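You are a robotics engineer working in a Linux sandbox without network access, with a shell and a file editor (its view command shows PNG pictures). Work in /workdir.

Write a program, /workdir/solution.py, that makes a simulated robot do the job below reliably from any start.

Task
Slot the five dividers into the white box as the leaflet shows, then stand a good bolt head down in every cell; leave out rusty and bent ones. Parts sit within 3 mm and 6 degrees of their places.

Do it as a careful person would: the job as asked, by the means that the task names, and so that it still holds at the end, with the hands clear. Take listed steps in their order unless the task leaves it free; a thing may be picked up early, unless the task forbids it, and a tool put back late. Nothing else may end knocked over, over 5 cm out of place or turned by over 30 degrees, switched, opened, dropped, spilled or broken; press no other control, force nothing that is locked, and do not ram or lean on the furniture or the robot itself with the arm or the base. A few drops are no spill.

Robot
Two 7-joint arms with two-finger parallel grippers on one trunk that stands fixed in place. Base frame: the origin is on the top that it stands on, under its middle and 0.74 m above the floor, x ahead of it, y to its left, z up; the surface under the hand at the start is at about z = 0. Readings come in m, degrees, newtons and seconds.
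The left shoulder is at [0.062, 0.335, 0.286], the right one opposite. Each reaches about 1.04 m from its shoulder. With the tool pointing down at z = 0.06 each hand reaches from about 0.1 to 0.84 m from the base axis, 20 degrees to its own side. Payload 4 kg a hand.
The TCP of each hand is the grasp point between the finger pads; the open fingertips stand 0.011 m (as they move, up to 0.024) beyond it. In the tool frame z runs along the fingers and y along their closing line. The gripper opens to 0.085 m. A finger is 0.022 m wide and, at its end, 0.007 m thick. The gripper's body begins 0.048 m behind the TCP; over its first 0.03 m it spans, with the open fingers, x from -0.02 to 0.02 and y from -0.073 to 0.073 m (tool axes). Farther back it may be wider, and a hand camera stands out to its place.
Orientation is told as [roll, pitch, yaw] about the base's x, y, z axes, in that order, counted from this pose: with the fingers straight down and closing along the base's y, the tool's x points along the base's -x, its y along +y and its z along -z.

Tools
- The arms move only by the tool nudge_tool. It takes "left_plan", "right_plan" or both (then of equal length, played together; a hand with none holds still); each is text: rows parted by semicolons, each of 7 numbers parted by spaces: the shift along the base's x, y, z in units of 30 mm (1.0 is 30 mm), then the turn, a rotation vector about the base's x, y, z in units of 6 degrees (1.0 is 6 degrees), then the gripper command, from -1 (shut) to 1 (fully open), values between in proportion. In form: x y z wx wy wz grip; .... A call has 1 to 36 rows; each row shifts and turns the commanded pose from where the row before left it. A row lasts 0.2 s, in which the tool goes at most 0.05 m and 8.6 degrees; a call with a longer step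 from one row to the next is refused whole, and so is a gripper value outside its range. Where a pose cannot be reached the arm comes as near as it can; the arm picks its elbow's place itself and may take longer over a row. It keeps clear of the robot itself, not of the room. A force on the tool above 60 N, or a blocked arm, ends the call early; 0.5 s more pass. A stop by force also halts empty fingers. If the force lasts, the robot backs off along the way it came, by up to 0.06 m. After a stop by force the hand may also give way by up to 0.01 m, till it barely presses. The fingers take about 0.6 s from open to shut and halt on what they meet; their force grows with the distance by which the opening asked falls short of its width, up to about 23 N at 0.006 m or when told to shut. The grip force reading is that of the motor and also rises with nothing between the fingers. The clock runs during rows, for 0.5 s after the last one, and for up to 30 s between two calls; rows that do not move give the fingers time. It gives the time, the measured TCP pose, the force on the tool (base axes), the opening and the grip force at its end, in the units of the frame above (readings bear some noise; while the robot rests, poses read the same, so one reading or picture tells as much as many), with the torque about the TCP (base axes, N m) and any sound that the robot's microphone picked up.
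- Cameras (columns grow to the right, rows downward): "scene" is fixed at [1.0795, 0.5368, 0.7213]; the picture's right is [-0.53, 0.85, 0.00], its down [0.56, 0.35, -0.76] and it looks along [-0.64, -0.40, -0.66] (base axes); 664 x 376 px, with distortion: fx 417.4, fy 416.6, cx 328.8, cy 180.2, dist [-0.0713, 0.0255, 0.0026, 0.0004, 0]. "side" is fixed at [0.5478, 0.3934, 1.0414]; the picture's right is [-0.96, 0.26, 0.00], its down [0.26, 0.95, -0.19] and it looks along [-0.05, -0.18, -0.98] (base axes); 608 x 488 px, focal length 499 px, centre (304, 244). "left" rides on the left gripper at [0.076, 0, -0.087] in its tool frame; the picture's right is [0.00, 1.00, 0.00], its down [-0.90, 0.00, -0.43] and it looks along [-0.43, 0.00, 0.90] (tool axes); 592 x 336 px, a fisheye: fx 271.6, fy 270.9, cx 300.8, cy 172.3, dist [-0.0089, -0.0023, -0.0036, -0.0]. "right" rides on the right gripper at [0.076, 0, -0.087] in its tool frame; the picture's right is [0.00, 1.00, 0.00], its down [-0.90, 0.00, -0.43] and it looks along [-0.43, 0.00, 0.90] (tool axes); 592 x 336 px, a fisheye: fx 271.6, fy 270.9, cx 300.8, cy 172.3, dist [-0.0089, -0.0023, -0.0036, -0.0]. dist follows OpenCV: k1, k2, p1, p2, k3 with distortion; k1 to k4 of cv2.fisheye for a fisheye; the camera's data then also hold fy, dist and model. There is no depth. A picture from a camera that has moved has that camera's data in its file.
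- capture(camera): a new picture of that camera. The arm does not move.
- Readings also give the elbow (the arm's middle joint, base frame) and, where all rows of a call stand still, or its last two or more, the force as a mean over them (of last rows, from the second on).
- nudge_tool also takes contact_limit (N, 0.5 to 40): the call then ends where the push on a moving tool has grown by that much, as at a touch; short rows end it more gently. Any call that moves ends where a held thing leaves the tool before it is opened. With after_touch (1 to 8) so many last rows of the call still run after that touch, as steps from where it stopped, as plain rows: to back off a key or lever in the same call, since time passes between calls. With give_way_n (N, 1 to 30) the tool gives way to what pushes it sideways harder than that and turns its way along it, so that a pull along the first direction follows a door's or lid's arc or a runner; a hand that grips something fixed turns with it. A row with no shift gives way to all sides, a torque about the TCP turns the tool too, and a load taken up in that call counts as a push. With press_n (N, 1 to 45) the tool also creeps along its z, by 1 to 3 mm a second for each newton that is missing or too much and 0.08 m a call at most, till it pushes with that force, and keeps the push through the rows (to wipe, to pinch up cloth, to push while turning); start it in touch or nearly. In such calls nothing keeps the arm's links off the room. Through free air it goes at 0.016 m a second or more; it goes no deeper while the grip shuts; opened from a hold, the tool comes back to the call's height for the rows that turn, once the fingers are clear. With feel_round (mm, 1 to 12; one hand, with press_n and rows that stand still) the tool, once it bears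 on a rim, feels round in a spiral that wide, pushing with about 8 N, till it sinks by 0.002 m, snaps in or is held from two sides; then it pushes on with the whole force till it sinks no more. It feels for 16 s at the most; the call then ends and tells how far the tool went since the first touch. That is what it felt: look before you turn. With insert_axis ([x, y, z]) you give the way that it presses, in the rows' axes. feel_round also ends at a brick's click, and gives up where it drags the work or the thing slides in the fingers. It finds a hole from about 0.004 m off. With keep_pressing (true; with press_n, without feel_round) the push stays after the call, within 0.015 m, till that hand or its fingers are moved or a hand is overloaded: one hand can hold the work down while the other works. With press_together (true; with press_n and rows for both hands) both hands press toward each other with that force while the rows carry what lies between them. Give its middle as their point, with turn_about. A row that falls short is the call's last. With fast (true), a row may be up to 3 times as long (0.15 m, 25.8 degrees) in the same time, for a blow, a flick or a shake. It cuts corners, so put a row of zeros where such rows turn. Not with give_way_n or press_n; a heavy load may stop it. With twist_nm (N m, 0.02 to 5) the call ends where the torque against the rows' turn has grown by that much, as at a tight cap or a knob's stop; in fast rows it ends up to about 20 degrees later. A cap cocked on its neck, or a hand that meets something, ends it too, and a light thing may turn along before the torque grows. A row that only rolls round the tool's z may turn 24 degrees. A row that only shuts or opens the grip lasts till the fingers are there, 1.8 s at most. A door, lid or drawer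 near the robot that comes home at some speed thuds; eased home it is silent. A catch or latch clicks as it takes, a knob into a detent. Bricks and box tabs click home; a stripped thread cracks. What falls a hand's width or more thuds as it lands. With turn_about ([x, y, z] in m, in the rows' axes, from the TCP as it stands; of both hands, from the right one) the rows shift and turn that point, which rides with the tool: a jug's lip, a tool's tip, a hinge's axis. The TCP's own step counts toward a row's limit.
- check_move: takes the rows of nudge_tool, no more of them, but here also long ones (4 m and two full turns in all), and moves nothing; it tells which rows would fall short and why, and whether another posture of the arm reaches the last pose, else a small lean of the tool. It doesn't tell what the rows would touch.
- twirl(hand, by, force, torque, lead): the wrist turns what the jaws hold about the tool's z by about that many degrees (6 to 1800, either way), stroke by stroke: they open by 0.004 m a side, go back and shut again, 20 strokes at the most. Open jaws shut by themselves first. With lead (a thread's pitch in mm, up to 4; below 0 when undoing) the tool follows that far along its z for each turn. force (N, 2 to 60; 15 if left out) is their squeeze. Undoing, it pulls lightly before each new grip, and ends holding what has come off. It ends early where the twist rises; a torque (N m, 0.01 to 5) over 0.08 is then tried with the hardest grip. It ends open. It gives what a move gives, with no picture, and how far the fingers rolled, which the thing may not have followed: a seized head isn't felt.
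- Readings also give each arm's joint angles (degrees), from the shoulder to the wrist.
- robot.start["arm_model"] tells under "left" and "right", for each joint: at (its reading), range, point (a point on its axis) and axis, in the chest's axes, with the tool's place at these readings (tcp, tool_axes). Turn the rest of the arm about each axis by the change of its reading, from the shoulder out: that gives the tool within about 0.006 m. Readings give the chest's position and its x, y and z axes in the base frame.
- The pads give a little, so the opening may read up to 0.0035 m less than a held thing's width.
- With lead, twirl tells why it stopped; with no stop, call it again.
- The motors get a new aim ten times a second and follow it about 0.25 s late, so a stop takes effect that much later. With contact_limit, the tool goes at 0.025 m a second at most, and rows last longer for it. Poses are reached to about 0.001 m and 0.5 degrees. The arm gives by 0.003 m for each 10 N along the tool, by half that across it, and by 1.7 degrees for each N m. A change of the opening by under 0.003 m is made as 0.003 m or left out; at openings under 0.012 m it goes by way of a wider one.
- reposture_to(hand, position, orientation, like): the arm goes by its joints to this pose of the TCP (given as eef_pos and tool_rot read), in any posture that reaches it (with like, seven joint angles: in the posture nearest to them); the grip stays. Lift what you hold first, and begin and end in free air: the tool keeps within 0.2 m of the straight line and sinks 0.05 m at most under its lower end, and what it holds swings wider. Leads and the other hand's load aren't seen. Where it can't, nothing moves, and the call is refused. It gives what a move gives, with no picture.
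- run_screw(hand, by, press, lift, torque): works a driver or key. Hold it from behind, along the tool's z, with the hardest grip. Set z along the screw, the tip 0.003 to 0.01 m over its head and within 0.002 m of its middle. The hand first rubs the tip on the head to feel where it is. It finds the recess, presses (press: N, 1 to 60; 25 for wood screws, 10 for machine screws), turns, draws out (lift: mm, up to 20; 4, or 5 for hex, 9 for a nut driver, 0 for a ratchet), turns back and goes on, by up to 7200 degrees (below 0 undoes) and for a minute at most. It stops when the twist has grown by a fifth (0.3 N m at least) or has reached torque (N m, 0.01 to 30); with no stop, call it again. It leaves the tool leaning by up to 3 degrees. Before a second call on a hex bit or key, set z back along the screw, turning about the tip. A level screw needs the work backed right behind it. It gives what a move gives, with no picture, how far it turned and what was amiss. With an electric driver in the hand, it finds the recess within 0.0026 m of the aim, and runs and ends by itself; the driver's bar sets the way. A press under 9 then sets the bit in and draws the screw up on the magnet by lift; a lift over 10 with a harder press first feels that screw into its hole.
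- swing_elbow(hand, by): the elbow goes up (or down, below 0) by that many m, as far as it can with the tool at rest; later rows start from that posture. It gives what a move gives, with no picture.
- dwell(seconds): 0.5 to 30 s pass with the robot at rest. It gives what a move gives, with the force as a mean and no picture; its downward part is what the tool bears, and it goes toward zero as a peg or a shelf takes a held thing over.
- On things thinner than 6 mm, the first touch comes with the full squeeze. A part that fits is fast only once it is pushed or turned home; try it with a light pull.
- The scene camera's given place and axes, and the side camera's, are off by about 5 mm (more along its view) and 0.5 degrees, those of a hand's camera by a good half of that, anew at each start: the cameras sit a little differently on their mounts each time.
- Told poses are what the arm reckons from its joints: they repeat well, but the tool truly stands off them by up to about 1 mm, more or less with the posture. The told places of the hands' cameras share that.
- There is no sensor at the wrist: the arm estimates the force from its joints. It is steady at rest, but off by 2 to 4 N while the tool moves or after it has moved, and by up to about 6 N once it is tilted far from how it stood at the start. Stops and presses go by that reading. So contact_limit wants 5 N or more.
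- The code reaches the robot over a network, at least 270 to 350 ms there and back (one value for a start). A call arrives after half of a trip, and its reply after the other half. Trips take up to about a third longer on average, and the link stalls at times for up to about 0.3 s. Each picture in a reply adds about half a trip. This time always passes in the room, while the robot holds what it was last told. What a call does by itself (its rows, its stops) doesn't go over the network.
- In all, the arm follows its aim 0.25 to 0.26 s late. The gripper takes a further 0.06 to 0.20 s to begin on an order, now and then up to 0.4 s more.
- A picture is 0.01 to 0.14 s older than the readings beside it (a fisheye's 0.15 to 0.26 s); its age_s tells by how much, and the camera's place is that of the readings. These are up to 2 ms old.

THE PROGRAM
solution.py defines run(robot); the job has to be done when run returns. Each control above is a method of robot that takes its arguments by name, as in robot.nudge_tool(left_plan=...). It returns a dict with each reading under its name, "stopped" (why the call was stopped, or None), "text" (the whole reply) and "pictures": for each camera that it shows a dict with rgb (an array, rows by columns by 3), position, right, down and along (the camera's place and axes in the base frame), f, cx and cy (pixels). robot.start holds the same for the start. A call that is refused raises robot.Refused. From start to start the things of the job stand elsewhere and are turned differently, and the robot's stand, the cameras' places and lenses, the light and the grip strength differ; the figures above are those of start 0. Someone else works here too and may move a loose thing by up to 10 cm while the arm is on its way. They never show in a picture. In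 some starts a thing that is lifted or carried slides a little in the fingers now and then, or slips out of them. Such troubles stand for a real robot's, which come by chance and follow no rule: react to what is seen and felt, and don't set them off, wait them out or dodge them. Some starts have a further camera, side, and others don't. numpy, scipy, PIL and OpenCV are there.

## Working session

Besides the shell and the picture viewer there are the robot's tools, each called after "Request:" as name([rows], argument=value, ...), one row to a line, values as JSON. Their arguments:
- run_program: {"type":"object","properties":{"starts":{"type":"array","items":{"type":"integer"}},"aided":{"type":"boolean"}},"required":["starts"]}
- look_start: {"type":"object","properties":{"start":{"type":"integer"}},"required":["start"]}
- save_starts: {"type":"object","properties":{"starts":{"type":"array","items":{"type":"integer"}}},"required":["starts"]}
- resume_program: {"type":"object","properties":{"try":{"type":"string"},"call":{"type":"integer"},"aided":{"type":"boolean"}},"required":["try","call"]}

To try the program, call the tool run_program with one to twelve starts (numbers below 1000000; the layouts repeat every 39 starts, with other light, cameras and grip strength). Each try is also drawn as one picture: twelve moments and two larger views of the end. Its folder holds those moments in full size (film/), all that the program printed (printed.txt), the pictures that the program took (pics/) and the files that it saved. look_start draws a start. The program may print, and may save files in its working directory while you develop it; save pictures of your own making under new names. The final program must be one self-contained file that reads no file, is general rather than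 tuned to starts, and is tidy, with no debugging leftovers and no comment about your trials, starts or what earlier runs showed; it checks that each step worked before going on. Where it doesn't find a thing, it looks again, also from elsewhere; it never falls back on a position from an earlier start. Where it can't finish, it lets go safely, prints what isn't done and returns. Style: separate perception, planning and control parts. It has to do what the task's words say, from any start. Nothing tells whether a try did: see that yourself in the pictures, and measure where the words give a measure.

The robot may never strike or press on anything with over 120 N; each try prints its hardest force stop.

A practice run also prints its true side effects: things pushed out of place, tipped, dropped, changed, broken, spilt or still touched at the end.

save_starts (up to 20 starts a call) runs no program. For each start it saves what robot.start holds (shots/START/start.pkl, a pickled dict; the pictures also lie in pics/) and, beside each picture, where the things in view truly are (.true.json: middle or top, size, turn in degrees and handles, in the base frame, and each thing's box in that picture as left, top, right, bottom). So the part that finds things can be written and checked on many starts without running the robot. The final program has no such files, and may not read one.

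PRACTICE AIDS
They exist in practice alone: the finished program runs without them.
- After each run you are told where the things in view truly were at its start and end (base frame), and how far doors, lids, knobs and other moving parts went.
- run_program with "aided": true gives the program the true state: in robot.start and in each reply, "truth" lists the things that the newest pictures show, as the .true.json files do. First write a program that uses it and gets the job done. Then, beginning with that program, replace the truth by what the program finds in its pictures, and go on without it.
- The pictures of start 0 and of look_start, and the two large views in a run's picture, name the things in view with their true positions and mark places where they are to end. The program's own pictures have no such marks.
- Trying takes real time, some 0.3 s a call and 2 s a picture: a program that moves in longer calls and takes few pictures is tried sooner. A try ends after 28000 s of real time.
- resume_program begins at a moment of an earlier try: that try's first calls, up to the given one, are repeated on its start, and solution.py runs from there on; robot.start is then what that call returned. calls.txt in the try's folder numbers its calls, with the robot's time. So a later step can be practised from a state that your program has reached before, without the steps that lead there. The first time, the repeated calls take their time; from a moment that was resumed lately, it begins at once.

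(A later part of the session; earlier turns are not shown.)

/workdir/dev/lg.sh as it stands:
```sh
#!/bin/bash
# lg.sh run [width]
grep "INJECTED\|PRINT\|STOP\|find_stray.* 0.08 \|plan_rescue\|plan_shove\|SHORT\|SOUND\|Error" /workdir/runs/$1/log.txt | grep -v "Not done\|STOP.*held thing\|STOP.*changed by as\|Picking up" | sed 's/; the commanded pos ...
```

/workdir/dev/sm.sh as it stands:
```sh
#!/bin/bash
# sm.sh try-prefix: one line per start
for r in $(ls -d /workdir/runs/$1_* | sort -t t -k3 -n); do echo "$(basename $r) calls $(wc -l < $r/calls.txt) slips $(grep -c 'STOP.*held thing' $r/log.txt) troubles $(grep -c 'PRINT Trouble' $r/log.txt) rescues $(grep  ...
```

Request:
run_program(starts=[100,101,102,103,104,105,106,107,108,109])

```text
start 100: the program ran to its end; ended at 2621 s after 869 calls; force stops 0; side effects: pressed on steps with the arm or base; picture: runs/025_start100/film.png
truly, at the start (base frame, m): short divider middle [0.535, -0.12, 0.036], turned 104.0 degrees; short divider middle [0.5, -0.128, 0.036], turned 104.0 degrees; short divider middle [0.465, -0.137, 0.036], turned 104.0 degrees; long divider middle [0.43, -0.145, 0.036], turned 104.0 degrees; long divider middle [0.395, -0.154, 0.036], turned 104.0 degrees; bright long bolt middle [0.52, 0.228, 0.046], turned 79.0 degrees; bright long bolt middle [0.52, 0.32, 0.046], turned 72.0 degrees; bright long bolt middle [0.52, 0.366, 0.046], turned 80.0 degrees; bright long bolt middle [0.52, 0.412, 0.046], turned 102.0 degrees; bright long bolt middle [0.47, 0.228, 0.046], turned 77.0 degrees; bright long bolt middle [0.47, 0.274, 0.046], turned 100.0 degrees; bright long bolt middle [0.47, 0.32, 0.046], turned 79.0 degrees; bright long bolt middle [0.47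, 0.412, 0.046], turned 91.0 degrees; bright long bolt middle [0.42, 0.228, 0.046], turned 109.0 degrees; bright long bolt middle [0.42, 0.274, 0.046], turned 65.0 degrees; bright long bolt middle [0.42, 0.366, 0.046], turned 71.0 degrees
truly, at the end (base frame, m): short divider middle [0.535, -0.12, 0.036], turned 104.0 degrees; short divider middle [0.5, -0.13, 0.036], turned 103.0 degrees; short divider middle [0.466, -0.141, 0.036], turned 104.0 degrees; long divider middle [0.466, -0.032, 0.046], turned 83.0 degrees; long divider middle [0.487, 0.075, 0.038], turned 90.0 degrees; bright long bolt middle [0.52, 0.228, 0.046], turned 79.0 degrees; bright long bolt middle [0.52, 0.32, 0.046], turned 72.0 degrees; bright long bolt middle [0.52, 0.366, 0.046], turned 80.0 degrees; bright long bolt middle [0.52, 0.412, 0.046], turned 102.0 degrees; bright long bolt middle [0.47, 0.228, 0.046], turned 77.0 degrees; bright long bolt middle [0.47, 0.274, 0.046], turned 100.0 degrees; bright long bolt middle [0.47, 0.32, 0.046], turned 79.0 degrees; bright long bolt middle [0.47, 0.412, 0.046], turned 91.0 degrees; bright long bolt middle [0.42, 0.228, 0.046], turned 109.0 degrees; bright long bolt middle [0.42, 0.274, 0.046], turned 65.0 degrees; bright long bolt middle [0.42, 0.366, 0.046], turned 71.0 degrees

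start 101: the program ran to its end; ended at 3907 s after 1373 calls; force stops 0; side effects: none; picture: runs/025_start101/film.png
truly, at the start (base frame, m): short divider middle [0.719, 0.251, 0.036], turned -174.0 degrees; short divider middle [0.723, 0.216, 0.036], turned -174.0 degrees; short divider middle [0.727, 0.18, 0.036], turned -174.0 degrees; long divider middle [0.731, 0.144, 0.036], turned -174.0 degrees; long divider middle [0.735, 0.108, 0.036], turned -174.0 degrees; bright long bolt middle [0.372, 0.22, 0.046], turned 169.0 degrees; bright long bolt middle [0.28, 0.22, 0.046], turned 162.0 degrees; bright long bolt middle [0.234, 0.22, 0.046], turned 170.0 degrees; bright long bolt middle [0.188, 0.22, 0.046], turned -168.0 degrees; bright long bolt middle [0.372, 0.17, 0.046], turned 167.0 degrees; bright long bolt middle [0.326, 0.17, 0.046], turned -170.0 degrees; bright long bolt middle [0.28, 0.17, 0.046], turned 169.0 degrees; bright long bolt middle [0.188, 0.17, 0.046], turned -179.0 degrees; bright long bolt middle [0.372, 0.12, 0.046], turned -161.0 degrees; bright long bolt middle [0.326, 0.12, 0.046], turned 155.0 degrees; bright long bolt middle [0.234, 0.12, 0.046], turned 161.0 degrees
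truly, at the end (base frame, m): short divider middle [0.559, 0.171, 0.038], turned 90.0 degrees; short divider middle [0.492, 0.171, 0.038], turned 90.0 degrees; short divider middle [0.526, 0.171, 0.038], turned 90.0 degrees; long divider middle [0.526, 0.154, 0.038], turned -180.0 degrees; long divider middle [0.526, 0.187, 0.038], turned -180.0 degrees; bright long bolt middle [0.372, 0.22, 0.046], turned 169.0 degrees; bright long bolt middle [0.28, 0.22, 0.046], turned 162.0 degrees; bright long bolt middle [0.234, 0.22, 0.046], turned 170.0 degrees; bright long bolt middle [0.188, 0.22, 0.046], turned -168.0 degrees; bright long bolt middle [0.372, 0.17, 0.046], turned 167.0 degrees; bright long bolt middle [0.326, 0.17, 0.046], turned -170.0 degrees; bright long bolt middle [0.28, 0.17, 0.046], turned 169.0 degrees; bright long bolt middle [0.188, 0.17, 0.046], turned -179.0 degrees; bright long bolt middle [0.372, 0.12, 0.046], turned -161.0 degrees; bright long bolt middle [0.326, 0.12, 0.046], turned 155.0 degrees; bright long bolt middle [0.234, 0.12, 0.046], turned 161.0 degrees

start 102: the program ran to its end; ended at 201 s after 93 calls; force stops 0; side effects: none; picture: runs/025_start102/film.png
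truly, at the start (base frame, m): short divider middle [0.57, -0.239, 0.036], turned 82.0 degrees; short divider middle [0.534, -0.234, 0.036], turned 82.0 degrees; short divider middle [0.499, -0.228, 0.036], turned 82.0 degrees; long divider middle [0.463, -0.223, 0.036], turned 82.0 degrees; long divider middle [0.428, -0.218, 0.036], turned 82.0 degrees; bright long bolt middle [0.57, 0.128, 0.046], turned 79.0 degrees; bright long bolt middle [0.57, 0.22, 0.046], turned 72.0 degrees; bright long bolt middle [0.57, 0.266, 0.046], turned 80.0 degrees; bright long bolt middle [0.57, 0.312, 0.046], turned 102.0 degrees; bright long bolt middle [0.52, 0.128, 0.046], turned 77.0 degrees; bright long bolt middle [0.52, 0.174, 0.046], turned 100.0 degrees; bright long bolt middle [0.52, 0.22, 0.046], turned 79.0 degrees; bright long bolt middle [0.52, 0.312, 0.046], turned 91.0 degrees; bright long bolt middle [0.47, 0.128, 0.046], turned 109.0 degrees; bright long bolt middle [0.47, 0.174, 0.046], turned 65.0 degrees; bright long bolt middle [0.47, 0.266, 0.046], turned 71.0 degrees
truly, at the end (base frame, m): short divider middle [0.52, -0.059, 0.038], turned 0.0 degrees; short divider middle [0.519, -0.026, 0.038], turned 0.0 degrees; short divider middle [0.52, 0.007, 0.038], turned 0.0 degrees; long divider middle [0.536, -0.026, 0.038], turned 90.0 degrees; long divider middle [0.503, -0.026, 0.038], turned 90.0 degrees; bright long bolt middle [0.57, 0.128, 0.046], turned 79.0 degrees; bright long bolt middle [0.57, 0.22, 0.046], turned 72.0 degrees; bright long bolt middle [0.57, 0.266, 0.046], turned 80.0 degrees; bright long bolt middle [0.57, 0.312, 0.046], turned 102.0 degrees; bright long bolt middle [0.52, 0.128, 0.046], turned 77.0 degrees; bright long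 bolt middle [0.52, 0.174, 0.046], turned 100.0 degrees; bright long bolt middle [0.52, 0.22, 0.046], turned 79.0 degrees; bright long bolt middle [0.52, 0.312, 0.046], turned 91.0 degrees; bright long bolt middle [0.47, 0.128, 0.046], turned 109.0 degrees; bright long bolt middle [0.47, 0.174, 0.046], turned 65.0 degrees; bright long bolt middle [0.47, 0.266, 0.046], turned 71.0 degrees

start 103: the program ran to its end; ended at 651 s after 268 calls; force stops 0; side effects: none; picture: runs/025_start103/film.png
truly, at the start (base frame, m): short divider middle [0.585, -0.174, 0.036], turned 102.0 degrees; short divider middle [0.55, -0.181, 0.036], turned 102.0 degrees; short divider middle [0.515, -0.188, 0.036], turned 102.0 degrees; long divider middle [0.48, -0.196, 0.036], turned 102.0 degrees; long divider middle [0.444, -0.203, 0.036], turned 102.0 degrees; bright long bolt middle [0.57, 0.178, 0.046], turned 79.0 degrees; bright long bolt middle [0.57, 0.27, 0.046], turned 72.0 degrees; bright long bolt middle [0.57, 0.316, 0.046], turned 80.0 degrees; bright long bolt middle [0.57, 0.362, 0.046], turned 102.0 degrees; bright long bolt middle [0.52, 0.178, 0.046], turned 77.0 degrees; bright long bolt middle [0.52, 0.224, 0.046], turned 100.0 degrees; bright long bolt middle [0.52, 0.27, 0.046], turned 79.0 degrees; bright long bolt middle [0.52, 0.362, 0.046], turned 91.0 degrees; bright long bolt middle [0.47, 0.178, 0.046], turned 109.0 degrees; bright long bolt middle [0.47, 0.224, 0.046], turned 65.0 degrees; bright long bolt middle [0.47, 0.316, 0.046], turned 71.0 degrees
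truly, at the end (base frame, m): short divider middle [0.519, -0.008, 0.038], turned 0.0 degrees; short divider middle [0.519, 0.025, 0.038], turned 0.0 degrees; short divider middle [0.52, 0.058, 0.038], turned 180.0 degrees; long divider middle [0.536, 0.025, 0.038], turned -90.0 degrees; long divider middle [0.503, 0.025, 0.038], turned 90.0 degrees; bright long bolt middle [0.57, 0.178, 0.046], turned 79.0 degrees; bright long bolt middle [0.57, 0.27, 0.046], turned 72.0 degrees; bright long bolt middle [0.57, 0.316, 0.046], turned 80.0 degrees; bright long bolt middle [0.57, 0.362, 0.046], turned 102.0 degrees; bright long bolt middle [0.52, 0.178, 0.046], turned 77.0 degrees; bright long bolt middle [0.52, 0.224, 0.046], turned 100.0 degrees; bright long bolt middle [0.52, 0.27, 0.046], turned 79.0 degrees; bright long bolt middle [0.52, 0.362, 0.046], turned 91.0 degrees; bright long bolt middle [0.47, 0.178, 0.046], turned 109.0 degrees; bright long bolt middle [0.47, 0.224, 0.046], turned 65.0 degrees; bright long bolt middle [0.47, 0.316, 0.046], turned 71.0 degrees

start 104: the program ran to its end; ended at 462 s after 194 calls; force stops 0; side effects: none; picture: runs/025_start104/film.png
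truly, at the start (base frame, m): short divider middle [0.721, 0.249, 0.036], turned -166.0 degrees; short divider middle [0.729, 0.214, 0.036], turned -166.0 degrees; short divider middle [0.738, 0.179, 0.036], turned -166.0 degrees; long divider middle [0.747, 0.144, 0.036], turned -166.0 degrees; long divider middle [0.756, 0.109, 0.036], turned -166.0 degrees; bright long bolt middle [0.372, 0.22, 0.046], turned 169.0 degrees; bright long bolt middle [0.28, 0.22, 0.046], turned 162.0 degrees; bright long bolt middle [0.234, 0.22, 0.046], turned 170.0 degrees; bright long bolt middle [0.188, 0.22, 0.046], turned -168.0 degrees; bright long bolt middle [0.372, 0.17, 0.046], turned 167.0 degrees; bright long bolt middle [0.326, 0.17, 0.046], turned -170.0 degrees; bright long bolt middle [0.28, 0.17, 0.046], turned 169.0 degrees; bright long bolt middle [0.188, 0.17, 0.046], turned -179.0 degrees; bright long bolt middle [0.372, 0.12, 0.046], turned -161.0 degrees; bright long bolt middle [0.326, 0.12, 0.046], turned 155.0 degrees; bright long bolt middle [0.234, 0.12, 0.046], turned 161.0 degrees
truly, at the end (base frame, m): short divider middle [0.557, 0.17, 0.038], turned 90.0 degrees; short divider middle [0.524, 0.17, 0.038], turned 90.0 degrees; short divider middle [0.491, 0.171, 0.038], turned 90.0 degrees; long divider middle [0.524, 0.187, 0.038], turned 180.0 degrees; long divider middle [0.524, 0.154, 0.038], turned 180.0 degrees; bright long bolt middle [0.372, 0.22, 0.046], turned 169.0 degrees; bright long bolt middle [0.28, 0.22, 0.046], turned 162.0 degrees; bright long bolt middle [0.234, 0.22, 0.046], turned 170.0 degrees; bright long bolt middle [0.188, 0.22, 0.046], turned -168.0 degrees; bright long bolt middle [0.372, 0.17, 0.046], turned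 167.0 degrees; bright long bolt middle [0.326, 0.17, 0.046], turned -170.0 degrees; bright long bolt middle [0.28, 0.17, 0.046], turned 169.0 degrees; bright long bolt middle [0.188, 0.17, 0.046], turned -179.0 degrees; bright long bolt middle [0.372, 0.12, 0.046], turned -161.0 degrees; bright long bolt middle [0.326, 0.12, 0.046], turned 155.0 degrees; bright long bolt middle [0.234, 0.12, 0.046], turned 161.0 degrees

start 105: the program ran to its end; ended at 2418 s after 846 calls; force stops 0; side effects: none; picture: runs/025_start105/film.png
truly, at the start (base frame, m): short divider middle [0.763, 0.247, 0.036], turned 174.0 degrees; short divider middle [0.759, 0.211, 0.036], turned 174.0 degrees; short divider middle [0.756, 0.175, 0.036], turned 174.0 degrees; long divider middle [0.752, 0.139, 0.036], turned 174.0 degrees; long divider middle [0.749, 0.104, 0.036], turned 174.0 degrees; bright long bolt middle [0.37, 0.216, 0.046], turned 169.0 degrees; bright long bolt middle [0.278, 0.215, 0.046], turned 163.0 degrees; bright long bolt middle [0.232, 0.214, 0.046], turned 170.0 degrees; bright long bolt middle [0.186, 0.214, 0.046], turned -167.0 degrees; bright long bolt middle [0.371, 0.166, 0.046], turned 168.0 degrees; bright long bolt middle [0.325, 0.165, 0.046], turned -170.0 degrees; bright long bolt middle [0.279, 0.165, 0.046], turned 170.0 degrees; bright long bolt middle [0.187, 0.164, 0.046], turned -178.0 degrees; bright long bolt middle [0.371, 0.116, 0.046], turned -161.0 degrees; bright long bolt middle [0.325, 0.115, 0.046], turned 156.0 degrees; bright long bolt middle [0.233, 0.114, 0.046], turned 161.0 degrees
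truly, at the end (base frame, m): short divider middle [0.763, 0.248, 0.036], turned 175.0 degrees; short divider middle [0.759, 0.212, 0.036], turned 175.0 degrees; short divider middle [0.756, 0.176, 0.036], turned 175.0 degrees; long divider middle [0.526, 0.187, 0.038], turned 180.0 degrees; long divider middle [0.754, 0.054, 0.002], turned 173.0 degrees; bright long bolt middle [0.37, 0.216, 0.046], turned 169.0 degrees; bright long bolt middle [0.278, 0.215, 0.046], turned 163.0 degrees; bright long bolt middle [0.232, 0.214, 0.046], turned 170.0 degrees; bright long bolt middle [0.186, 0.214, 0.046], turned -167.0 degrees; bright long bolt middle [0.371, 0.166, 0.046], turned 168.0 degrees; bright long bolt middle [0.325, 0.165, 0.046], turned -170.0 degrees; bright long bolt middle [0.279, 0.165, 0.046], turned 170.0 degrees; bright long bolt middle [0.187, 0.164, 0.046], turned -178.0 degrees; bright long bolt middle [0.371, 0.116, 0.046], turned -161.0 degrees; bright long bolt middle [0.325, 0.115, 0.046], turned 156.0 degrees; bright long bolt middle [0.233, 0.114, 0.046], turned 161.0 degrees

start 106: the program ran to its end; ended at 464 s after 188 calls; force stops 0; side effects: none; picture: runs/025_start106/film.png
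truly, at the start (base frame, m): short divider middle [0.627, -0.085, 0.036], turned 128.0 degrees; short divider middle [0.599, -0.107, 0.036], turned 128.0 degrees; short divider middle [0.571, -0.129, 0.036], turned 128.0 degrees; long divider middle [0.542, -0.151, 0.036], turned 128.0 degrees; long divider middle [0.514, -0.174, 0.036], turned 128.0 degrees; bright long bolt middle [0.348, 0.175, 0.046], turned 124.0 degrees; bright long bolt middle [0.283, 0.24, 0.046], turned 117.0 degrees; bright long bolt middle [0.25, 0.273, 0.046], turned 125.0 degrees; bright long bolt middle [0.218, 0.305, 0.046], turned 147.0 degrees; bright long bolt middle [0.313, 0.14, 0.046], turned 122.0 degrees; bright long bolt middle [0.28, 0.173, 0.046], turned 145.0 degrees; bright long bolt middle [0.247, 0.205, 0.046], turned 124.0 degrees; bright long bolt middle [0.182, 0.27, 0.046], turned 136.0 degrees; bright long bolt middle [0.277, 0.105, 0.046], turned 154.0 degrees; bright long bolt middle [0.245, 0.137, 0.046], turned 110.0 degrees; bright long bolt middle [0.18, 0.202, 0.046], turned 116.0 degrees
truly, at the end (base frame, m): short divider middle [0.444, 0.009, 0.038], turned -135.0 degrees; short divider middle [0.421, 0.032, 0.038], turned -135.0 degrees; short divider middle [0.398, 0.056, 0.038], turned -135.0 degrees; long divider middle [0.433, 0.044, 0.038], turned -45.0 degrees; long divider middle [0.409, 0.021, 0.038], turned -45.0 degrees; bright long bolt middle [0.348, 0.175, 0.046], turned 124.0 degrees; bright long bolt middle [0.283, 0.24, 0.046], turned 117.0 degrees; bright long bolt middle [0.25, 0.273, 0.046], turned 125.0 degrees; bright long bolt middle [0.218, 0.305, 0.046], turned 147.0 degrees; bright long bolt middle [0.313, 0.14, 0.046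], turned 122.0 degrees; bright long bolt middle [0.28, 0.173, 0.046], turned 145.0 degrees; bright long bolt middle [0.247, 0.205, 0.046], turned 124.0 degrees; bright long bolt middle [0.182, 0.27, 0.046], turned 136.0 degrees; bright long bolt middle [0.277, 0.105, 0.046], turned 154.0 degrees; bright long bolt middle [0.245, 0.137, 0.046], turned 110.0 degrees; bright long bolt middle [0.18, 0.202, 0.046], turned 116.0 degrees

start 107: the program ran to its end; ended at 2170 s after 789 calls; force stops 0; side effects: none; picture: runs/025_start107/film.png
truly, at the start (base frame, m): short divider middle [0.747, 0.244, 0.036], turned 179.0 degrees; short divider middle [0.746, 0.208, 0.036], turned 179.0 degrees; short divider middle [0.746, 0.172, 0.036], turned 179.0 degrees; long divider middle [0.745, 0.136, 0.036], turned 179.0 degrees; long divider middle [0.745, 0.1, 0.036], turned 179.0 degrees; bright long bolt middle [0.372, 0.22, 0.046], turned 169.0 degrees; bright long bolt middle [0.28, 0.22, 0.046], turned 162.0 degrees; bright long bolt middle [0.234, 0.22, 0.046], turned 170.0 degrees; bright long bolt middle [0.188, 0.22, 0.046], turned -168.0 degrees; bright long bolt middle [0.372, 0.17, 0.046], turned 167.0 degrees; bright long bolt middle [0.326, 0.17, 0.046], turned -170.0 degrees; bright long bolt middle [0.28, 0.17, 0.046], turned 169.0 degrees; bright long bolt middle [0.188, 0.17, 0.046], turned -179.0 degrees; bright long bolt middle [0.372, 0.12, 0.046], turned -161.0 degrees; bright long bolt middle [0.326, 0.12, 0.046], turned 155.0 degrees; bright long bolt middle [0.234, 0.12, 0.046], turned 161.0 degrees
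truly, at the end (base frame, m): short divider middle [0.558, 0.171, 0.038], turned 90.0 degrees; short divider middle [0.492, 0.171, 0.038], turned -90.0 degrees; short divider middle [0.525, 0.171, 0.038], turned -90.0 degrees; long divider middle [0.525, 0.187, 0.038], turned 180.0 degrees; long divider middle [0.525, 0.154, 0.038], turned 180.0 degrees; bright long bolt middle [0.372, 0.22, 0.046], turned 169.0 degrees; bright long bolt middle [0.28, 0.22, 0.046], turned 162.0 degrees; bright long bolt middle [0.234, 0.22, 0.046], turned 170.0 degrees; bright long bolt middle [0.188, 0.22, 0.046], turned -168.0 degrees; bright long bolt middle [0.372, 0.17, 0.046], turned 167.0 degrees; bright long bolt middle [0.326, 0.17, 0.046], turned -170.0 degrees; bright long bolt middle [0.28, 0.17, 0.046], turned 169.0 degrees; bright long bolt middle [0.188, 0.17, 0.046], turned -179.0 degrees; bright long bolt middle [0.372, 0.12, 0.046], turned -161.0 degrees; bright long bolt middle [0.326, 0.12, 0.046], turned 155.0 degrees; bright long bolt middle [0.234, 0.12, 0.046], turned 161.0 degrees

start 108: the program ran to its end; ended at 5051 s after 1723 calls; force stops 0; side effects: pressed on steps with the arm or base; picture: runs/025_start108/film.png
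truly, at the start (base frame, m): short divider middle [0.591, -0.122, 0.036], turned 100.0 degrees; short divider middle [0.555, -0.128, 0.036], turned 100.0 degrees; short divider middle [0.52, -0.135, 0.036], turned 100.0 degrees; long divider middle [0.484, -0.142, 0.036], turned 100.0 degrees; long divider middle [0.449, -0.148, 0.036], turned 100.0 degrees; bright long bolt middle [0.57, 0.228, 0.046], turned 79.0 degrees; bright long bolt middle [0.57, 0.32, 0.046], turned 72.0 degrees; bright long bolt middle [0.57, 0.366, 0.046], turned 80.0 degrees; bright long bolt middle [0.57, 0.412, 0.046], turned 102.0 degrees; bright long bolt middle [0.52, 0.228, 0.046], turned 77.0 degrees; bright long bolt middle [0.52, 0.274, 0.046], turned 100.0 degrees; bright long bolt middle [0.52, 0.32, 0.046], turned 79.0 degrees; bright long bolt middle [0.52, 0.412, 0.046], turned 91.0 degrees; bright long bolt middle [0.47, 0.228, 0.046], turned 109.0 degrees; bright long bolt middle [0.47, 0.274, 0.046], turned 65.0 degrees; bright long bolt middle [0.47, 0.366, 0.046], turned 71.0 degrees
truly, at the end (base frame, m): short divider middle [0.519, 0.043, 0.038], turned 180.0 degrees; short divider middle [0.519, 0.076, 0.038], turned 0.0 degrees; short divider middle [0.519, 0.109, 0.038], turned 180.0 degrees; long divider middle [0.503, 0.076, 0.038], turned -90.0 degrees; long divider middle [0.536, 0.076, 0.038], turned 90.0 degrees; bright long bolt middle [0.57, 0.228, 0.046], turned 79.0 degrees; bright long bolt middle [0.57, 0.32, 0.046], turned 72.0 degrees; bright long bolt middle [0.57, 0.366, 0.046], turned 80.0 degrees; bright long bolt middle [0.57, 0.412, 0.046], turned 102.0 degrees; bright long bolt middle [0.52, 0.228, 0.046], turned 77.0 degrees;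 bright long bolt middle [0.52, 0.274, 0.046], turned 100.0 degrees; bright long bolt middle [0.52, 0.32, 0.046], turned 79.0 degrees; bright long bolt middle [0.52, 0.412, 0.046], turned 91.0 degrees; bright long bolt middle [0.47, 0.228, 0.046], turned 109.0 degrees; bright long bolt middle [0.47, 0.274, 0.046], turned 65.0 degrees; bright long bolt middle [0.47, 0.366, 0.046], turned 71.0 degrees

start 109: the program ran to its end; ended at 2646 s after 960 calls; force stops 0; side effects: none; picture: runs/025_start109/film.png
truly, at the start (base frame, m): short divider middle [0.755, 0.23, 0.036], turned 165.0 degrees; short divider middle [0.746, 0.195, 0.036], turned 165.0 degrees; short divider middle [0.736, 0.16, 0.036], turned 165.0 degrees; long divider middle [0.727, 0.126, 0.036], turned 165.0 degrees; long divider middle [0.717, 0.091, 0.036], turned 165.0 degrees; bright long bolt middle [0.372, 0.22, 0.046], turned 169.0 degrees; bright long bolt middle [0.28, 0.22, 0.046], turned 162.0 degrees; bright long bolt middle [0.234, 0.22, 0.046], turned 170.0 degrees; bright long bolt middle [0.188, 0.22, 0.046], turned -168.0 degrees; bright long bolt middle [0.372, 0.17, 0.046], turned 167.0 degrees; bright long bolt middle [0.326, 0.17, 0.046], turned -170.0 degrees; bright long bolt middle [0.28, 0.17, 0.046], turned 169.0 degrees; bright long bolt middle [0.188, 0.17, 0.046], turned -179.0 degrees; bright long bolt middle [0.372, 0.12, 0.046], turned -161.0 degrees; bright long bolt middle [0.326, 0.12, 0.046], turned 155.0 degrees; bright long bolt middle [0.234, 0.12, 0.046], turned 161.0 degrees
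truly, at the end (base frame, m): short divider middle [0.492, 0.169, 0.038], turned -90.0 degrees; short divider middle [0.559, 0.169, 0.038], turned 90.0 degrees; short divider middle [0.525, 0.169, 0.038], turned -90.0 degrees; long divider middle [0.525, 0.186, 0.038], turned -180.0 degrees; long divider middle [0.525, 0.153, 0.038], turned -180.0 degrees; bright long bolt middle [0.372, 0.22, 0.046], turned 169.0 degrees; bright long bolt middle [0.28, 0.22, 0.046], turned 162.0 degrees; bright long bolt middle [0.234, 0.22, 0.046], turned 170.0 degrees; bright long bolt middle [0.188, 0.22, 0.046], turned -168.0 degrees; bright long bolt middle [0.372, 0.17, 0.046], turned 167.0 degrees; bright long bolt middle [0.326, 0.17, 0.046], turned -170.0 degrees; bright long bolt middle [0.28, 0.17, 0.046], turned 169.0 degrees; bright long bolt middle [0.188, 0.17, 0.046], turned -179.0 degrees; bright long bolt middle [0.372, 0.12, 0.046], turned -161.0 degrees; bright long bolt middle [0.326, 0.12, 0.046], turned 155.0 degrees; bright long bolt middle [0.234, 0.12, 0.046], turned 161.0 degrees
```

```bash
cd /workdir; dev/sm.sh 025; for s in 100 105; do echo "== $s"; dev/lg.sh 025_start$s 130 | grep -v "SHORT\|injected drop" | head -42; done
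```

```text
025_start100 calls 869 slips 0 troubles 12 rescues 9 shoves 0 NOT DONE
025_start101 calls 1373 slips 0 troubles 19 rescues 15 shoves 0 NOT DONE
025_start102 calls 93 slips 0 troubles 0 rescues 0 shoves 0 NOT DONE
025_start103 calls 268 slips 0 troubles 2 rescues 2 shoves 0 NOT DONE
025_start104 calls 194 slips 0 troubles 1 rescues 1 shoves 0 NOT DONE
025_start105 calls 846 slips 0 troubles 12 rescues 1 shoves 1 NOT DONE
025_start106 calls 188 slips 0 troubles 1 rescues 1 shoves 0 NOT DONE
025_start107 calls 789 slips 0 troubles 8 rescues 5 shoves 2 NOT DONE
025_start108 calls 1723 slips 0 troubles 18 rescues 14 shoves 1 NOT DONE
025_start109 calls 960 slips 0 troubles 11 rescues 11 shoves 1 NOT DONE
== 100
[39] INJECTED [455. 42.4 154. -0.3 -2.7 91.81]
[108] find_stray long 0.08 merit 0.52 [468. -29. 46.] tilt 93 
[108] plan_rescue left [ 468.43 -28.91 59.46 2.55 0.57 -276.29] 0.048 grasp [[465, -127, 179, -45, 0, -360.0], [437, -172, 182, 41
[115] STOP stopped in row 35 (right hand): the arm was blocked (upper arm on some [0.4399, -0.2461, 0.3139] [-0.4, 0.4, 1.0] 0.034
[116] STOP stopped in row 3 (right hand): the arm was blocked (upper arm on somet [0.4374, -0.2581, 0.3482] [-0.8, 1, 0.0] 0.0344 
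[117] STOP stopped in row 4 (right hand): the arm was blocked; the commanded pose [0.434, -0.2541, 0.3806] [0, 1.3, 1.4] 0.0344 t 
[118] Trouble: stopped in row 35 (right hand): the arm was blocked (upper arm on something outside)
[178] find_stray long 0.08 merit 0.53 [468. -29. 46.] tilt 94 
[178] plan_rescue left [468.66 -29.06 59.38 -3.53 -1.16 -95.6 ] 0.048 grasp [[465, -127, 179, 45, 0, -180.0], [437, -171, 182, 41,
[184] STOP stopped in row 35 (right hand): the arm was blocked (upper arm on some [0.4396, -0.248, 0.3151] [-0.8, 2.5, 2.1] 0.0344
[185] STOP stopped in row 3 (right hand): the arm was blocked (upper arm on somet [0.4368, -0.2603, 0.3492] [-0.9, 2, 1.4] 0.0344 
[186] STOP stopped in row 4 (right hand): the arm was blocked; the commanded pose [0.4338, -0.2558, 0.3802] [-0.3, 0.9, 2.7] 0.034
[187] Trouble: stopped in row 35 (right hand): the arm was blocked (upper arm on something outside)
[250] find_stray long 0.08 merit 0.54 [468. -29. 46.] tilt 93 
[250] plan_rescue left [468.44 -29.25 59.08 -2.82 -0.89 -95.32] 0.048 grasp [[465, -127, 179, 45, -0, -180.0], [437, -171, 182, 41
[258] STOP stopped in row 35 (right hand): the arm was blocked (upper arm on some [0.4384, -0.2594, 0.3102] [-0.1, 1.8, 2.9] 0.033
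[259] STOP stopped in row 3 (right hand): the arm was blocked (upper arm on somet [0.4372, -0.2649, 0.3282] [-1.2, 1.5, 1.8] 0.033
[260] STOP stopped in row 3 (right hand): the arm was blocked; the commanded pose [0.4352, -0.2607, 0.3639] [-1.3, 1.9, 1.3] 0.033
[262] Trouble: stopped in row 35 (right hand): the arm was blocked (upper arm on something outside)
[322] find_stray long 0.08 merit 0.55 [468. -30. 46.] tilt 92 
[322] plan_rescue left [ 468.6 -29.34 59.11 2.15 1.25 -275.55] 0.048 grasp [[465, -127, 179, -45, 0, -360.0], [437, -171, 182, 41,
[330] STOP stopped in row 35 (right hand): the arm was blocked (upper arm on some [0.4409, -0.2462, 0.3144] [-2.4, 0.2, 1.2] 0.033
[331] STOP stopped in row 3 (right hand): the arm was blocked (upper arm on somet [0.438, -0.2578, 0.3514] [-1.9, 1.2, 2.1] 0.0339
[333] Trouble: stopped in row 35 (right hand): the arm was blocked (upper arm on something outside)
[392] find_stray long 0.08 merit 0.55 [467. -30. 46.] tilt 93 
[401] find_stray long 0.08 merit 0.1 [595. -1. 56.] tilt 52 
[411] find_stray long 0.08 merit 0.15 [ 596. -157. 59.] tilt 26 
[420] find_stray long 0.08 merit 0.14 [599. 56. 68.] tilt 167 
[420] Trouble: no part is left for the long at (+0, +16) mm
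[482] find_stray long 0.08 merit 0.58 [468. -30. 46.] tilt 93 
[482] plan_rescue left [ 468.16 -29.66 59.09 2.77 1.07 -275.08] 0.048 grasp [[465, -127, 179, -45, 0, -360.0], [437, -172, 182, 41
[489] STOP stopped in row 34 (right hand): the arm was blocked (upper arm on some [0.4378, -0.2535, 0.3274] [-2, 2.9, 2.0] 0.0344 
[491] STOP stopped in row 4 (right hand): the arm was blocked (upper arm on somet [0.4329, -0.2815, 0.3819] [-0.6, 1.6, 2.9] 0.034
[492] Trouble: stopped in row 34 (right hand): the arm was blocked (upper arm on something outside)
[553] find_stray long 0.08 merit 0.57 [467. -30. 46.] tilt 92 
[553] plan_rescue left [ 467.66 -29.78 59.19 2. 1.09 -275.37] 0.048 grasp [[465, -127, 179, -45, 0, -360.0], [436, -171, 182, 41, 
[560] STOP stopped in row 35 (right hand): the arm was blocked (upper arm on some [0.441, -0.2475, 0.3163] [-2.2, 0.6, 1.3] 0.0344
[561] STOP stopped in row 3 (right hand): the arm was blocked (upper arm on somet [0.4384, -0.2594, 0.3501] [-1.9, 2.6, 1.9] 0.034
[562] STOP stopped in row 4 (right hand): the arm was blocked; the commanded pose [0.4352, -0.2553, 0.3815] [-1.4, 3.8, 2.4] 0.034
[563] Trouble: stopped in row 35 (right hand): the arm was blocked (upper arm on something outside)
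[622] find_stray long 0.08 merit 0.57 [467. -30. 46.] tilt 93 
[622] plan_rescue left [467.75 -30.25 58.73 -2.66 -1.33 -95.37] 0.048 grasp [[465, -127, 179, 45, 0, -180.0], [437, -172, 182, 41,
== 105
[40] INJECTED [711.9 120.2 153.6 0.2 9.3 175.51]
[51] Looking again for the rack.
[72] Looking again for the rack.
[81] Looking again for the rack.
[90] Looking again for the rack.
[95] Trouble: the rack is not to be found
[102] Looking again for the rack.
[123] Looking again for the rack.
[165] find_stray long 0.08 merit 0.46 [742. 79. 14.] tilt 127 
[165] plan_rescue None
[165] plan_shove [[666, 120, 37, 0, 0, -51.0], [688, 93, 37, 0, 0, -51.0]]
[168] Trouble: no hand got to a fallen part, so it was pushed along
[220] find_stray long 0.08 merit 0.09 [635. 289. 29.] tilt 160 
[228] find_stray long 0.08 merit 0.12 [658. 308. 56.] tilt 47 
[237] find_stray long 0.08 merit 0.2 [441. 163. 70.] tilt 118 
[246] find_stray long 0.08 merit 0.17 [270. 287. 69.] tilt 157 
[246] Trouble: no part is left for the long at (+0, -16) mm
[302] find_stray long 0.08 merit 0.11 [590. 319. 2.] tilt 90 
[311] find_stray long 0.08 merit 0.18 [556. 256. 100.] tilt 142 
[311] Trouble: no part is left for the long at (+0, -16) mm
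[368] find_stray long 0.08 merit 0.11 [908. 195. 26.] tilt 168 
[386] find_stray long 0.08 merit 0.12 [ 99. 243. 24.] tilt 176 
[394] find_stray long 0.08 merit 0.1 [490. 161. 96.] tilt 121 
[402] find_stray long 0.08 merit 0.15 [146. 294. 100.] tilt 134 
[402] Trouble: no part is left for the long at (+0, -16) mm
[462] find_stray long 0.08 merit 0.13 [200. 293. 54.] tilt 138 
[470] find_stray long 0.08 merit 0.14 [254. 281. 74.] tilt 29 
[479] find_stray long 0.08 merit 0.13 [519. 100. 84.] tilt 56 
[488] find_stray long 0.08 merit 0.15 [466. 294. 55.] tilt 141 
[488] Trouble: no part is left for the long at (+0, -16) mm
[536] Trouble: no part is left for the long at (+0, -16) mm
[586] Trouble: no part is left for the long at (+0, -16) mm
[643] find_stray long 0.08 merit 0.15 [457. 195. 83.] tilt 166 
[651] find_stray long 0.08 merit 0.09 [450. 20. 51.] tilt 7 
[651] Trouble: no part is left for the long at (+0, -16) mm
[709] find_stray long 0.08 merit 0.11 [105. 262. 39.] tilt 134 
[717] find_stray long 0.08 merit 0.11 [531. 294. 60.] tilt 43 
[726] find_stray long 0.08 merit 0.17 [434. 282. 72.] tilt 149 
[735] find_stray long 0.08 merit 0.24 [273. 330. 64.] tilt 102 
[735] Trouble: no part is left for the long at (+0, -16) mm
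[746] Looking again for the rack.
[767] Looking again for the rack.
```

```bash
cd /workdir; ls; ls dev | head -150 | tr '\n' ' '; echo; wc -l src/* dev/sol.py; ls -d */ | head -50
```

```text
dev
pics
runs
shots
solution.py
src
start0
view
D.pkl E8.pkl E9_0.pkl E9_1.pkl E9_10.pkl E9_11.pkl E9_12.pkl E9_13.pkl E9_2.pkl E9_5.pkl E9_6.pkl E9_7.pkl E9_8.pkl E9_9.pkl F.pkl H.pkl RK.pkl SB.pkl T.pkl T8.pkl back.py base_div.txt build.sh cam.py cases cases.txt corr0.npy cs.py dbg.py det.py det1.py e1.py e10.py e11.py e12.py e13.py e14.py e15.py e16.py e2.py e3.py e4.py ed.py ev.py fresh.py inj.py lg.sh lint.py logs.py m.py mk7.py mk8.py mk9.py mkset.py montage.py nobolt.py o1.txt o2.txt o3.txt res.py sm.sh sol.py sol_old1.py src_old1 src_old10 src_old11 src_old2 src_old3 src_old4 src_old5 src_old6 src_old7 src_old8 src_old9 t1.py t10.py t11.py t12.py t13.py t14.py t15.py t16.py t17.py t18.py t19.py t2.py t20.py t21.py t22.py t23.py t24.py t25.py t26.py t27.py t28.py t29.py t3.py t30.py t31.py t32.py t33.py t34.py t35.py t36.py t37.py t38.py t4.py t40.py t41.py t42.py t43.py t44.py t45.py t46.py t47.py t48.py t49.py t5.py t50.py t51.py t52.py t53.py t54.py t55.py t56.py t6.py t60.py t61.py t62.py t63.py t64.py t65.py t66.py t67.py t7.py t70.py t71.py t72.py t73.py t74.py t75.py t76.py t77.py t78.py t79.py t8.py t80.py t81.py t82.py t9.py 
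   269 src/p0_head.py
   230 src/p1_view.py
   175 src/p2_fit.py
   215 src/p3a_parts.py
   218 src/p3b_stray.py
   166 src/p4a_plan.py
   195 src/p4b_rescue.py
   153 src/p5_arm.py
   488 src/p6_job.py
  2109 dev/sol.py
  4218 total
dev/
pics/
runs/
shots/
src/
start0/
view/
```

```bash
cd /workdir; cp dev/sol.py solution.py; cat src/p0_head.py
```

```text
"""Slot five dividers into a box, then stand a good bolt head down in each of its twelve cells.

Lengths are in metres and angles in radians. The file has four parts: the parts' shapes,
perception, planning and control.
"""
from contextlib import suppress
from dataclasses import dataclass, replace
from functools import cache, cached_property, partial
from itertools import chain, islice, permutations, product

import cv2
import numpy as np
from scipy.ndimage import gaussian_filter1d, map_coordinates, maximum_filter
from scipy.spatial import KDTree
from scipy.spatial.transform import Rotation

deg = np.radians
UP = np.array([0.0, 0.0, 1.0])

# ======================================================================================
# Shapes of the parts and of the hand
# ======================================================================================

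RIM_Z = 0.063
RIM_INNER = (0.0675, 0.051)
RIM_OUTER = (0.0705, 0.054)
FLOOR_Z = 0.014
CELL_PITCH = 0.033
CELL_HALF = 0.015

NEST_HALF = (0.090, 0.072)
NEST_Z = 0.010

LEAFLET_GAP = 0.18
LEAFLET_LEAN = deg(29)
LEAFLET_Z = 0.27

PLATE_Z = 0.012
RACK_HALF = (0.080, 0.095)
RACK_Z = 0.010
RACK_PITCH = 0.036
RAILS_HALF = (0.040, 0.009)
RAILS_Z = 0.0255
TRAY_HALF = (0.1172, 0.0772)
TRAY_Z = 0.023
POCKET_RADIUS = 0.015
POCKETS = [(0.046 * i, 0.050 * j) for i in range(-2, 3) for j in range(-1, 2)]

DIVIDER_LENGTH = {"long": 0.134, "short": 0.101}
DIVIDER_HEIGHT = 0.048
DIVIDER_THICKNESS = 0.003
CHAMFER = (0.0025, 0.0045)
SLOT_MOUTH = 0.0043
SLOTS = {"long": CELL_PITCH * np.array([-1.0, 0.0, 1.0]), "short": CELL_PITCH * np.array([-0.5, 0.5])}

BOLT_LENGTH = 0.068
SHANK_RADIUS = 0.006
TIP_RADIUS = 0.005
HEAD_HALF = (0.013, 0.006)
HEAD_HEIGHT = 0.008

HOLDER = {"long": "rack", "short": "rack", "bolt": "tray"}
HEIGHT = {"long": DIVIDER_HEIGHT, "short": DIVIDER_HEIGHT, "bolt": BOLT_LENGTH}
THICKNESS = {"long": DIVIDER_THICKNESS, "short": DIVIDER_THICKNESS, "bolt": 2 * SHANK_RADIUS}

FULL_OPENING = 0.085
FINGER_REACH = 0.024
GRIP_DEPTH = 0.015
PINCH_AT = np.array([0.0, 0.0, FINGER_REACH - GRIP_DEPTH / 2])
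CAMERA_AT = np.array([0.0763, 0.0, -0.086])
TOOL_DOWN = np.diag([-1.0, 1.0, -1.0])


def rotation(axis, angle):
    """The matrix of a turn about "x", "y" or "z"; a stack of them for an array of angles."""
    angle = np.asarray(angle, float)
    return Rotation.from_euler(axis, angle.reshape(-1, 1)).as_matrix().reshape(*angle.shape, 3, 3)


def wrap(angle, period=2 * np.pi):
    return (angle + period / 2) % period - period / 2


@dataclass
class Frame:
    """A position and three axes, or a stack of such."""
    origin: np.ndarray
    axes: np.ndarray

    @property
    def yaw(self):
        return np.arctan2(self.axes[1, 0], self.axes[0, 0])

    def directions(self, vectors):
        return np.asarray(vectors) @ np.swapaxes(self.axes, -1, -2)

    def points(self, points):
        return self.directions(points) + (self.origin if self.origin.ndim == 1 else self.origin[:, None])

    def inverse(self):
        return Frame(-np.einsum("...ij,...i->...j", self.axes, self.origin), np.swapaxes(self.axes, -1, -2))

    def __getitem__(self, index):
        return Frame(self.origin[index], self.axes[index])

    def __matmul__(self, other):
        return Frame(self.origin + np.einsum("...ij,...j->...i", self.axes, other.origin), self.axes @ other.axes)


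def level(place, z=0.0):
    """The level frame at height z of a place (x, y, yaw)."""
    place = np.asarray(place, float)
    return Frame(place[..., :3] * [1, 1, 0] + z * UP, rotation("z", place[..., 2]))


def tool_frame(pose):
    """The tool's frame at a pose (x, y, z, roll, pitch, yaw)."""
    return Frame(pose[:3], Rotation.from_euler("xyz", pose[3:]).as_matrix() @ TOOL_DOWN)


def pose_of(tool, near_yaw):
    """The pose of a tool's frame, with the yaw counted so that it comes near `near_yaw`."""
    roll, pitch, yaw = Rotation.from_matrix(tool.axes @ TOOL_DOWN).as_euler("xyz")
    return np.r_[tool.origin, roll, pitch, near_yaw + wrap(yaw - near_yaw)]


@dataclass
class Block:
    """A solid that reaches `half` to either side along its frame's x and y, and `height` down from it."""
    frame: Frame
    half: tuple
    height: float

    @property
    def corners(self):
        return self.frame.points(combinations(*[(-h, h) for h in self.half], (-self.height, 0)))

    @property
    def points(self):
        """Points all through the block, a centimetre apart or closer."""
        spans = [(-h, h) for h in self.half] + [(-self.height, 0)]
        return self.frame.points(combinations(*[np.linspace(a, b, 2 + int((b - a) / 0.01)) for a, b in spans]))

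    def distance(self, points):
        """Roughly how far points lie outside the block; below 0 inside it."""
        x, y, z = np.moveaxis(self.frame.inverse().points(points), -1, 0)
        return np.max([np.abs(x) - self.half[0], np.abs(y) - self.half[1], z, -self.height - z], 0)


@dataclass(eq=False)
class Part:
    """A divider or a bolt. Its frame sits in the middle of its top, z up, x along the divider or the bolt's head."""
    kind: str
    frame: Frame

    @property
    def top(self):
        return self.frame.origin

    @property
    def middle(self):
        return self.frame.points(-HEIGHT[self.kind] / 2 * UP)

    @property
    def blocks(self):
        if self.kind != "bolt":
            return [Block(self.frame, (DIVIDER_LENGTH[self.kind] / 2, DIVIDER_THICKNESS / 2), DIVIDER_HEIGHT)]
        head = self.frame @ level((0, 0, 0), HEAD_HEIGHT - BOLT_LENGTH)
        return [Block(self.frame, (SHANK_RADIUS,) * 2, BOLT_LENGTH), Block(head, HEAD_HALF, HEAD_HEIGHT)]

    @property
    def points(self):
        return np.vstack([block.points for block in self.blocks])

    def distance(self, points):
        return np.min([block.distance(points) for block in self.blocks], 0)


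@dataclass(frozen=True)
class Seat:
    """Where a part belongs, in the box's frame."""
    kind: str
    x: float
    y: float
    yaw: float = 0.0

    def goal(self, box):
        return Part(self.kind, level(box) @ level((self.x, self.y, self.yaw), FLOOR_Z + HEIGHT[self.kind]))

    def __str__(self):
        name = "bolt" if self.kind == "bolt" else self.kind + " divider"
        return f"{name} at ({1000 * self.x:+.0f}, {1000 * self.y:+.0f}) mm from the box's middle"


DIVIDER_SEATS = ([Seat("long", 0.0, j * CELL_PITCH) for j in (-0.5, 0.5)]
                 + [Seat("short", i * CELL_PITCH, 0.0, np.pi / 2) for i in (0, -1, 1)])
BOLT_SEATS = [Seat("bolt", i * CELL_PITCH, j * CELL_PITCH) for i in (-1.5, -0.5, 0.5, 1.5) for j in (-1, 0, 1)]


class Scene:
    """What is known to be on the table: low `plates`, `upright` things, and the robot's own `columns`."""

    def __init__(self, places, parts, shoulders):
        def block(name, half, z, x=0.0, y=0.0):
            return Block(level(places[name]) @ level((x, y, 0), z), half, z)

        self.places, self.parts, self.shoulders = places, parts, shoulders
        self.bases = {"box": block("box", NEST_HALF, NEST_Z), "tray": block("tray", TRAY_HALF, TRAY_Z),
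                      "rack": block("rack", RACK_HALF, RACK_Z)}
        self.plates = [block("box", RIM_OUTER, FLOOR_Z), *self.bases.values()]
        self.plates += [block("rack", RAILS_HALF, RAILS_Z, y=RACK_PITCH * j) for j in range(-2, 3)]
        (a, b), wall = RIM_OUTER, (RIM_OUTER[0] - RIM_INNER[0]) / 2
        self.upright = [block("box", (a, wall), RIM_Z, y=s * (b - wall)) for s in (-1, 1)]
        self.upright += [block("box", (wall, b), RIM_Z, x=s * (a - wall)) for s in (-1, 1)]
        self.upright += [piece for part in parts for piece in part.blocks]
        self.columns = [Block(level((*point[:2], 0), point[2] + 0.07), (0.06, 0.06), point[2] + 0.07)
                        for point in (0.9 * UP, *shoulders)]

    def including(self, *parts):
        return Scene(self.places, [*self.parts, *parts], self.shoulders)

    def under(self, point):
        """The name of the thing that is under a point, or None for the bare table."""
        return next((name for name, base in self.bases.items() if base.distance(point * [1, 1, 0]) < 1e-6), None)

    def room(self, points):
        """How far each point is from the table, from everything on it, and from the space to
        either side of the row of rack, box and tray in which the leaflet may lean."""
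        z = points[..., 2]
        room = np.minimum(z, np.maximum(LEAFLET_GAP + np.tan(LEAFLET_LEAN) * z - self.aside(points), z - LEAFLET_Z))
        for block in self.plates + self.upright + self.columns:
            room = np.minimum(room, block.distance(points))
        return room

    def aside(self, points):
        """How far each point is from the middle line of the row."""
        return np.abs(level(self.places["box"]).inverse().points(points)[..., 1])

    def is_remote(self, points):
        """Whether each point is too far from the row, or too near the robot, for a part to have fallen there."""
        far = np.all([base.distance(points * [1, 1, 0]) > 0.09 for base in self.bases.values()], 0)
        at_robot = np.any([column.distance(points) < 0.01 for column in self.columns], 0)
        return far | at_robot | (self.aside(points) > LEAFLET_GAP)

    @cached_property
    def relief(self):
        """Two maps of the height of everything, a millimetre a pixel: one errs on the low, one on the high side."""
        def paint(points):
            corners = np.rint(1000 * (points[:, :2] - self.places["box"][:2]) + 500).astype(np.int32)
            cv2.fillConvexPoly(heights, cv2.convexHull(corners), float(points[:, 2].max()))

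        heights, tray = np.zeros((1000, 1000), np.float32), level(self.places["tray"], PLATE_Z)
        ring = POCKET_RADIUS * rotation("z", deg(np.arange(0, 360, 20)))[..., 0]
        for points in ([block.corners for block in self.plates] + [tray.points(ring + [x, y, 0]) for x, y in POCKETS]
                       + [block.corners for block in self.upright]):
            paint(points)
        return np.stack([cv2.erode(heights, np.ones((3, 3))), cv2.dilate(heights, np.ones((5, 5)))])

    def ground(self, points):
        """The least and the greatest height of what is under each point."""
        index = np.clip(np.rint(1000 * (points[..., :2] - self.places["box"][:2]) + 500).astype(np.int32), 0, 999)
        return self.relief[:, index[..., 1], index[..., 0]]


def combinations(*choices):
    """Every way to take one value from each list, one way a row."""
    return np.stack(np.meshgrid(*choices, indexing="ij"), -1).reshape(-1, len(choices)).astype(float)
```

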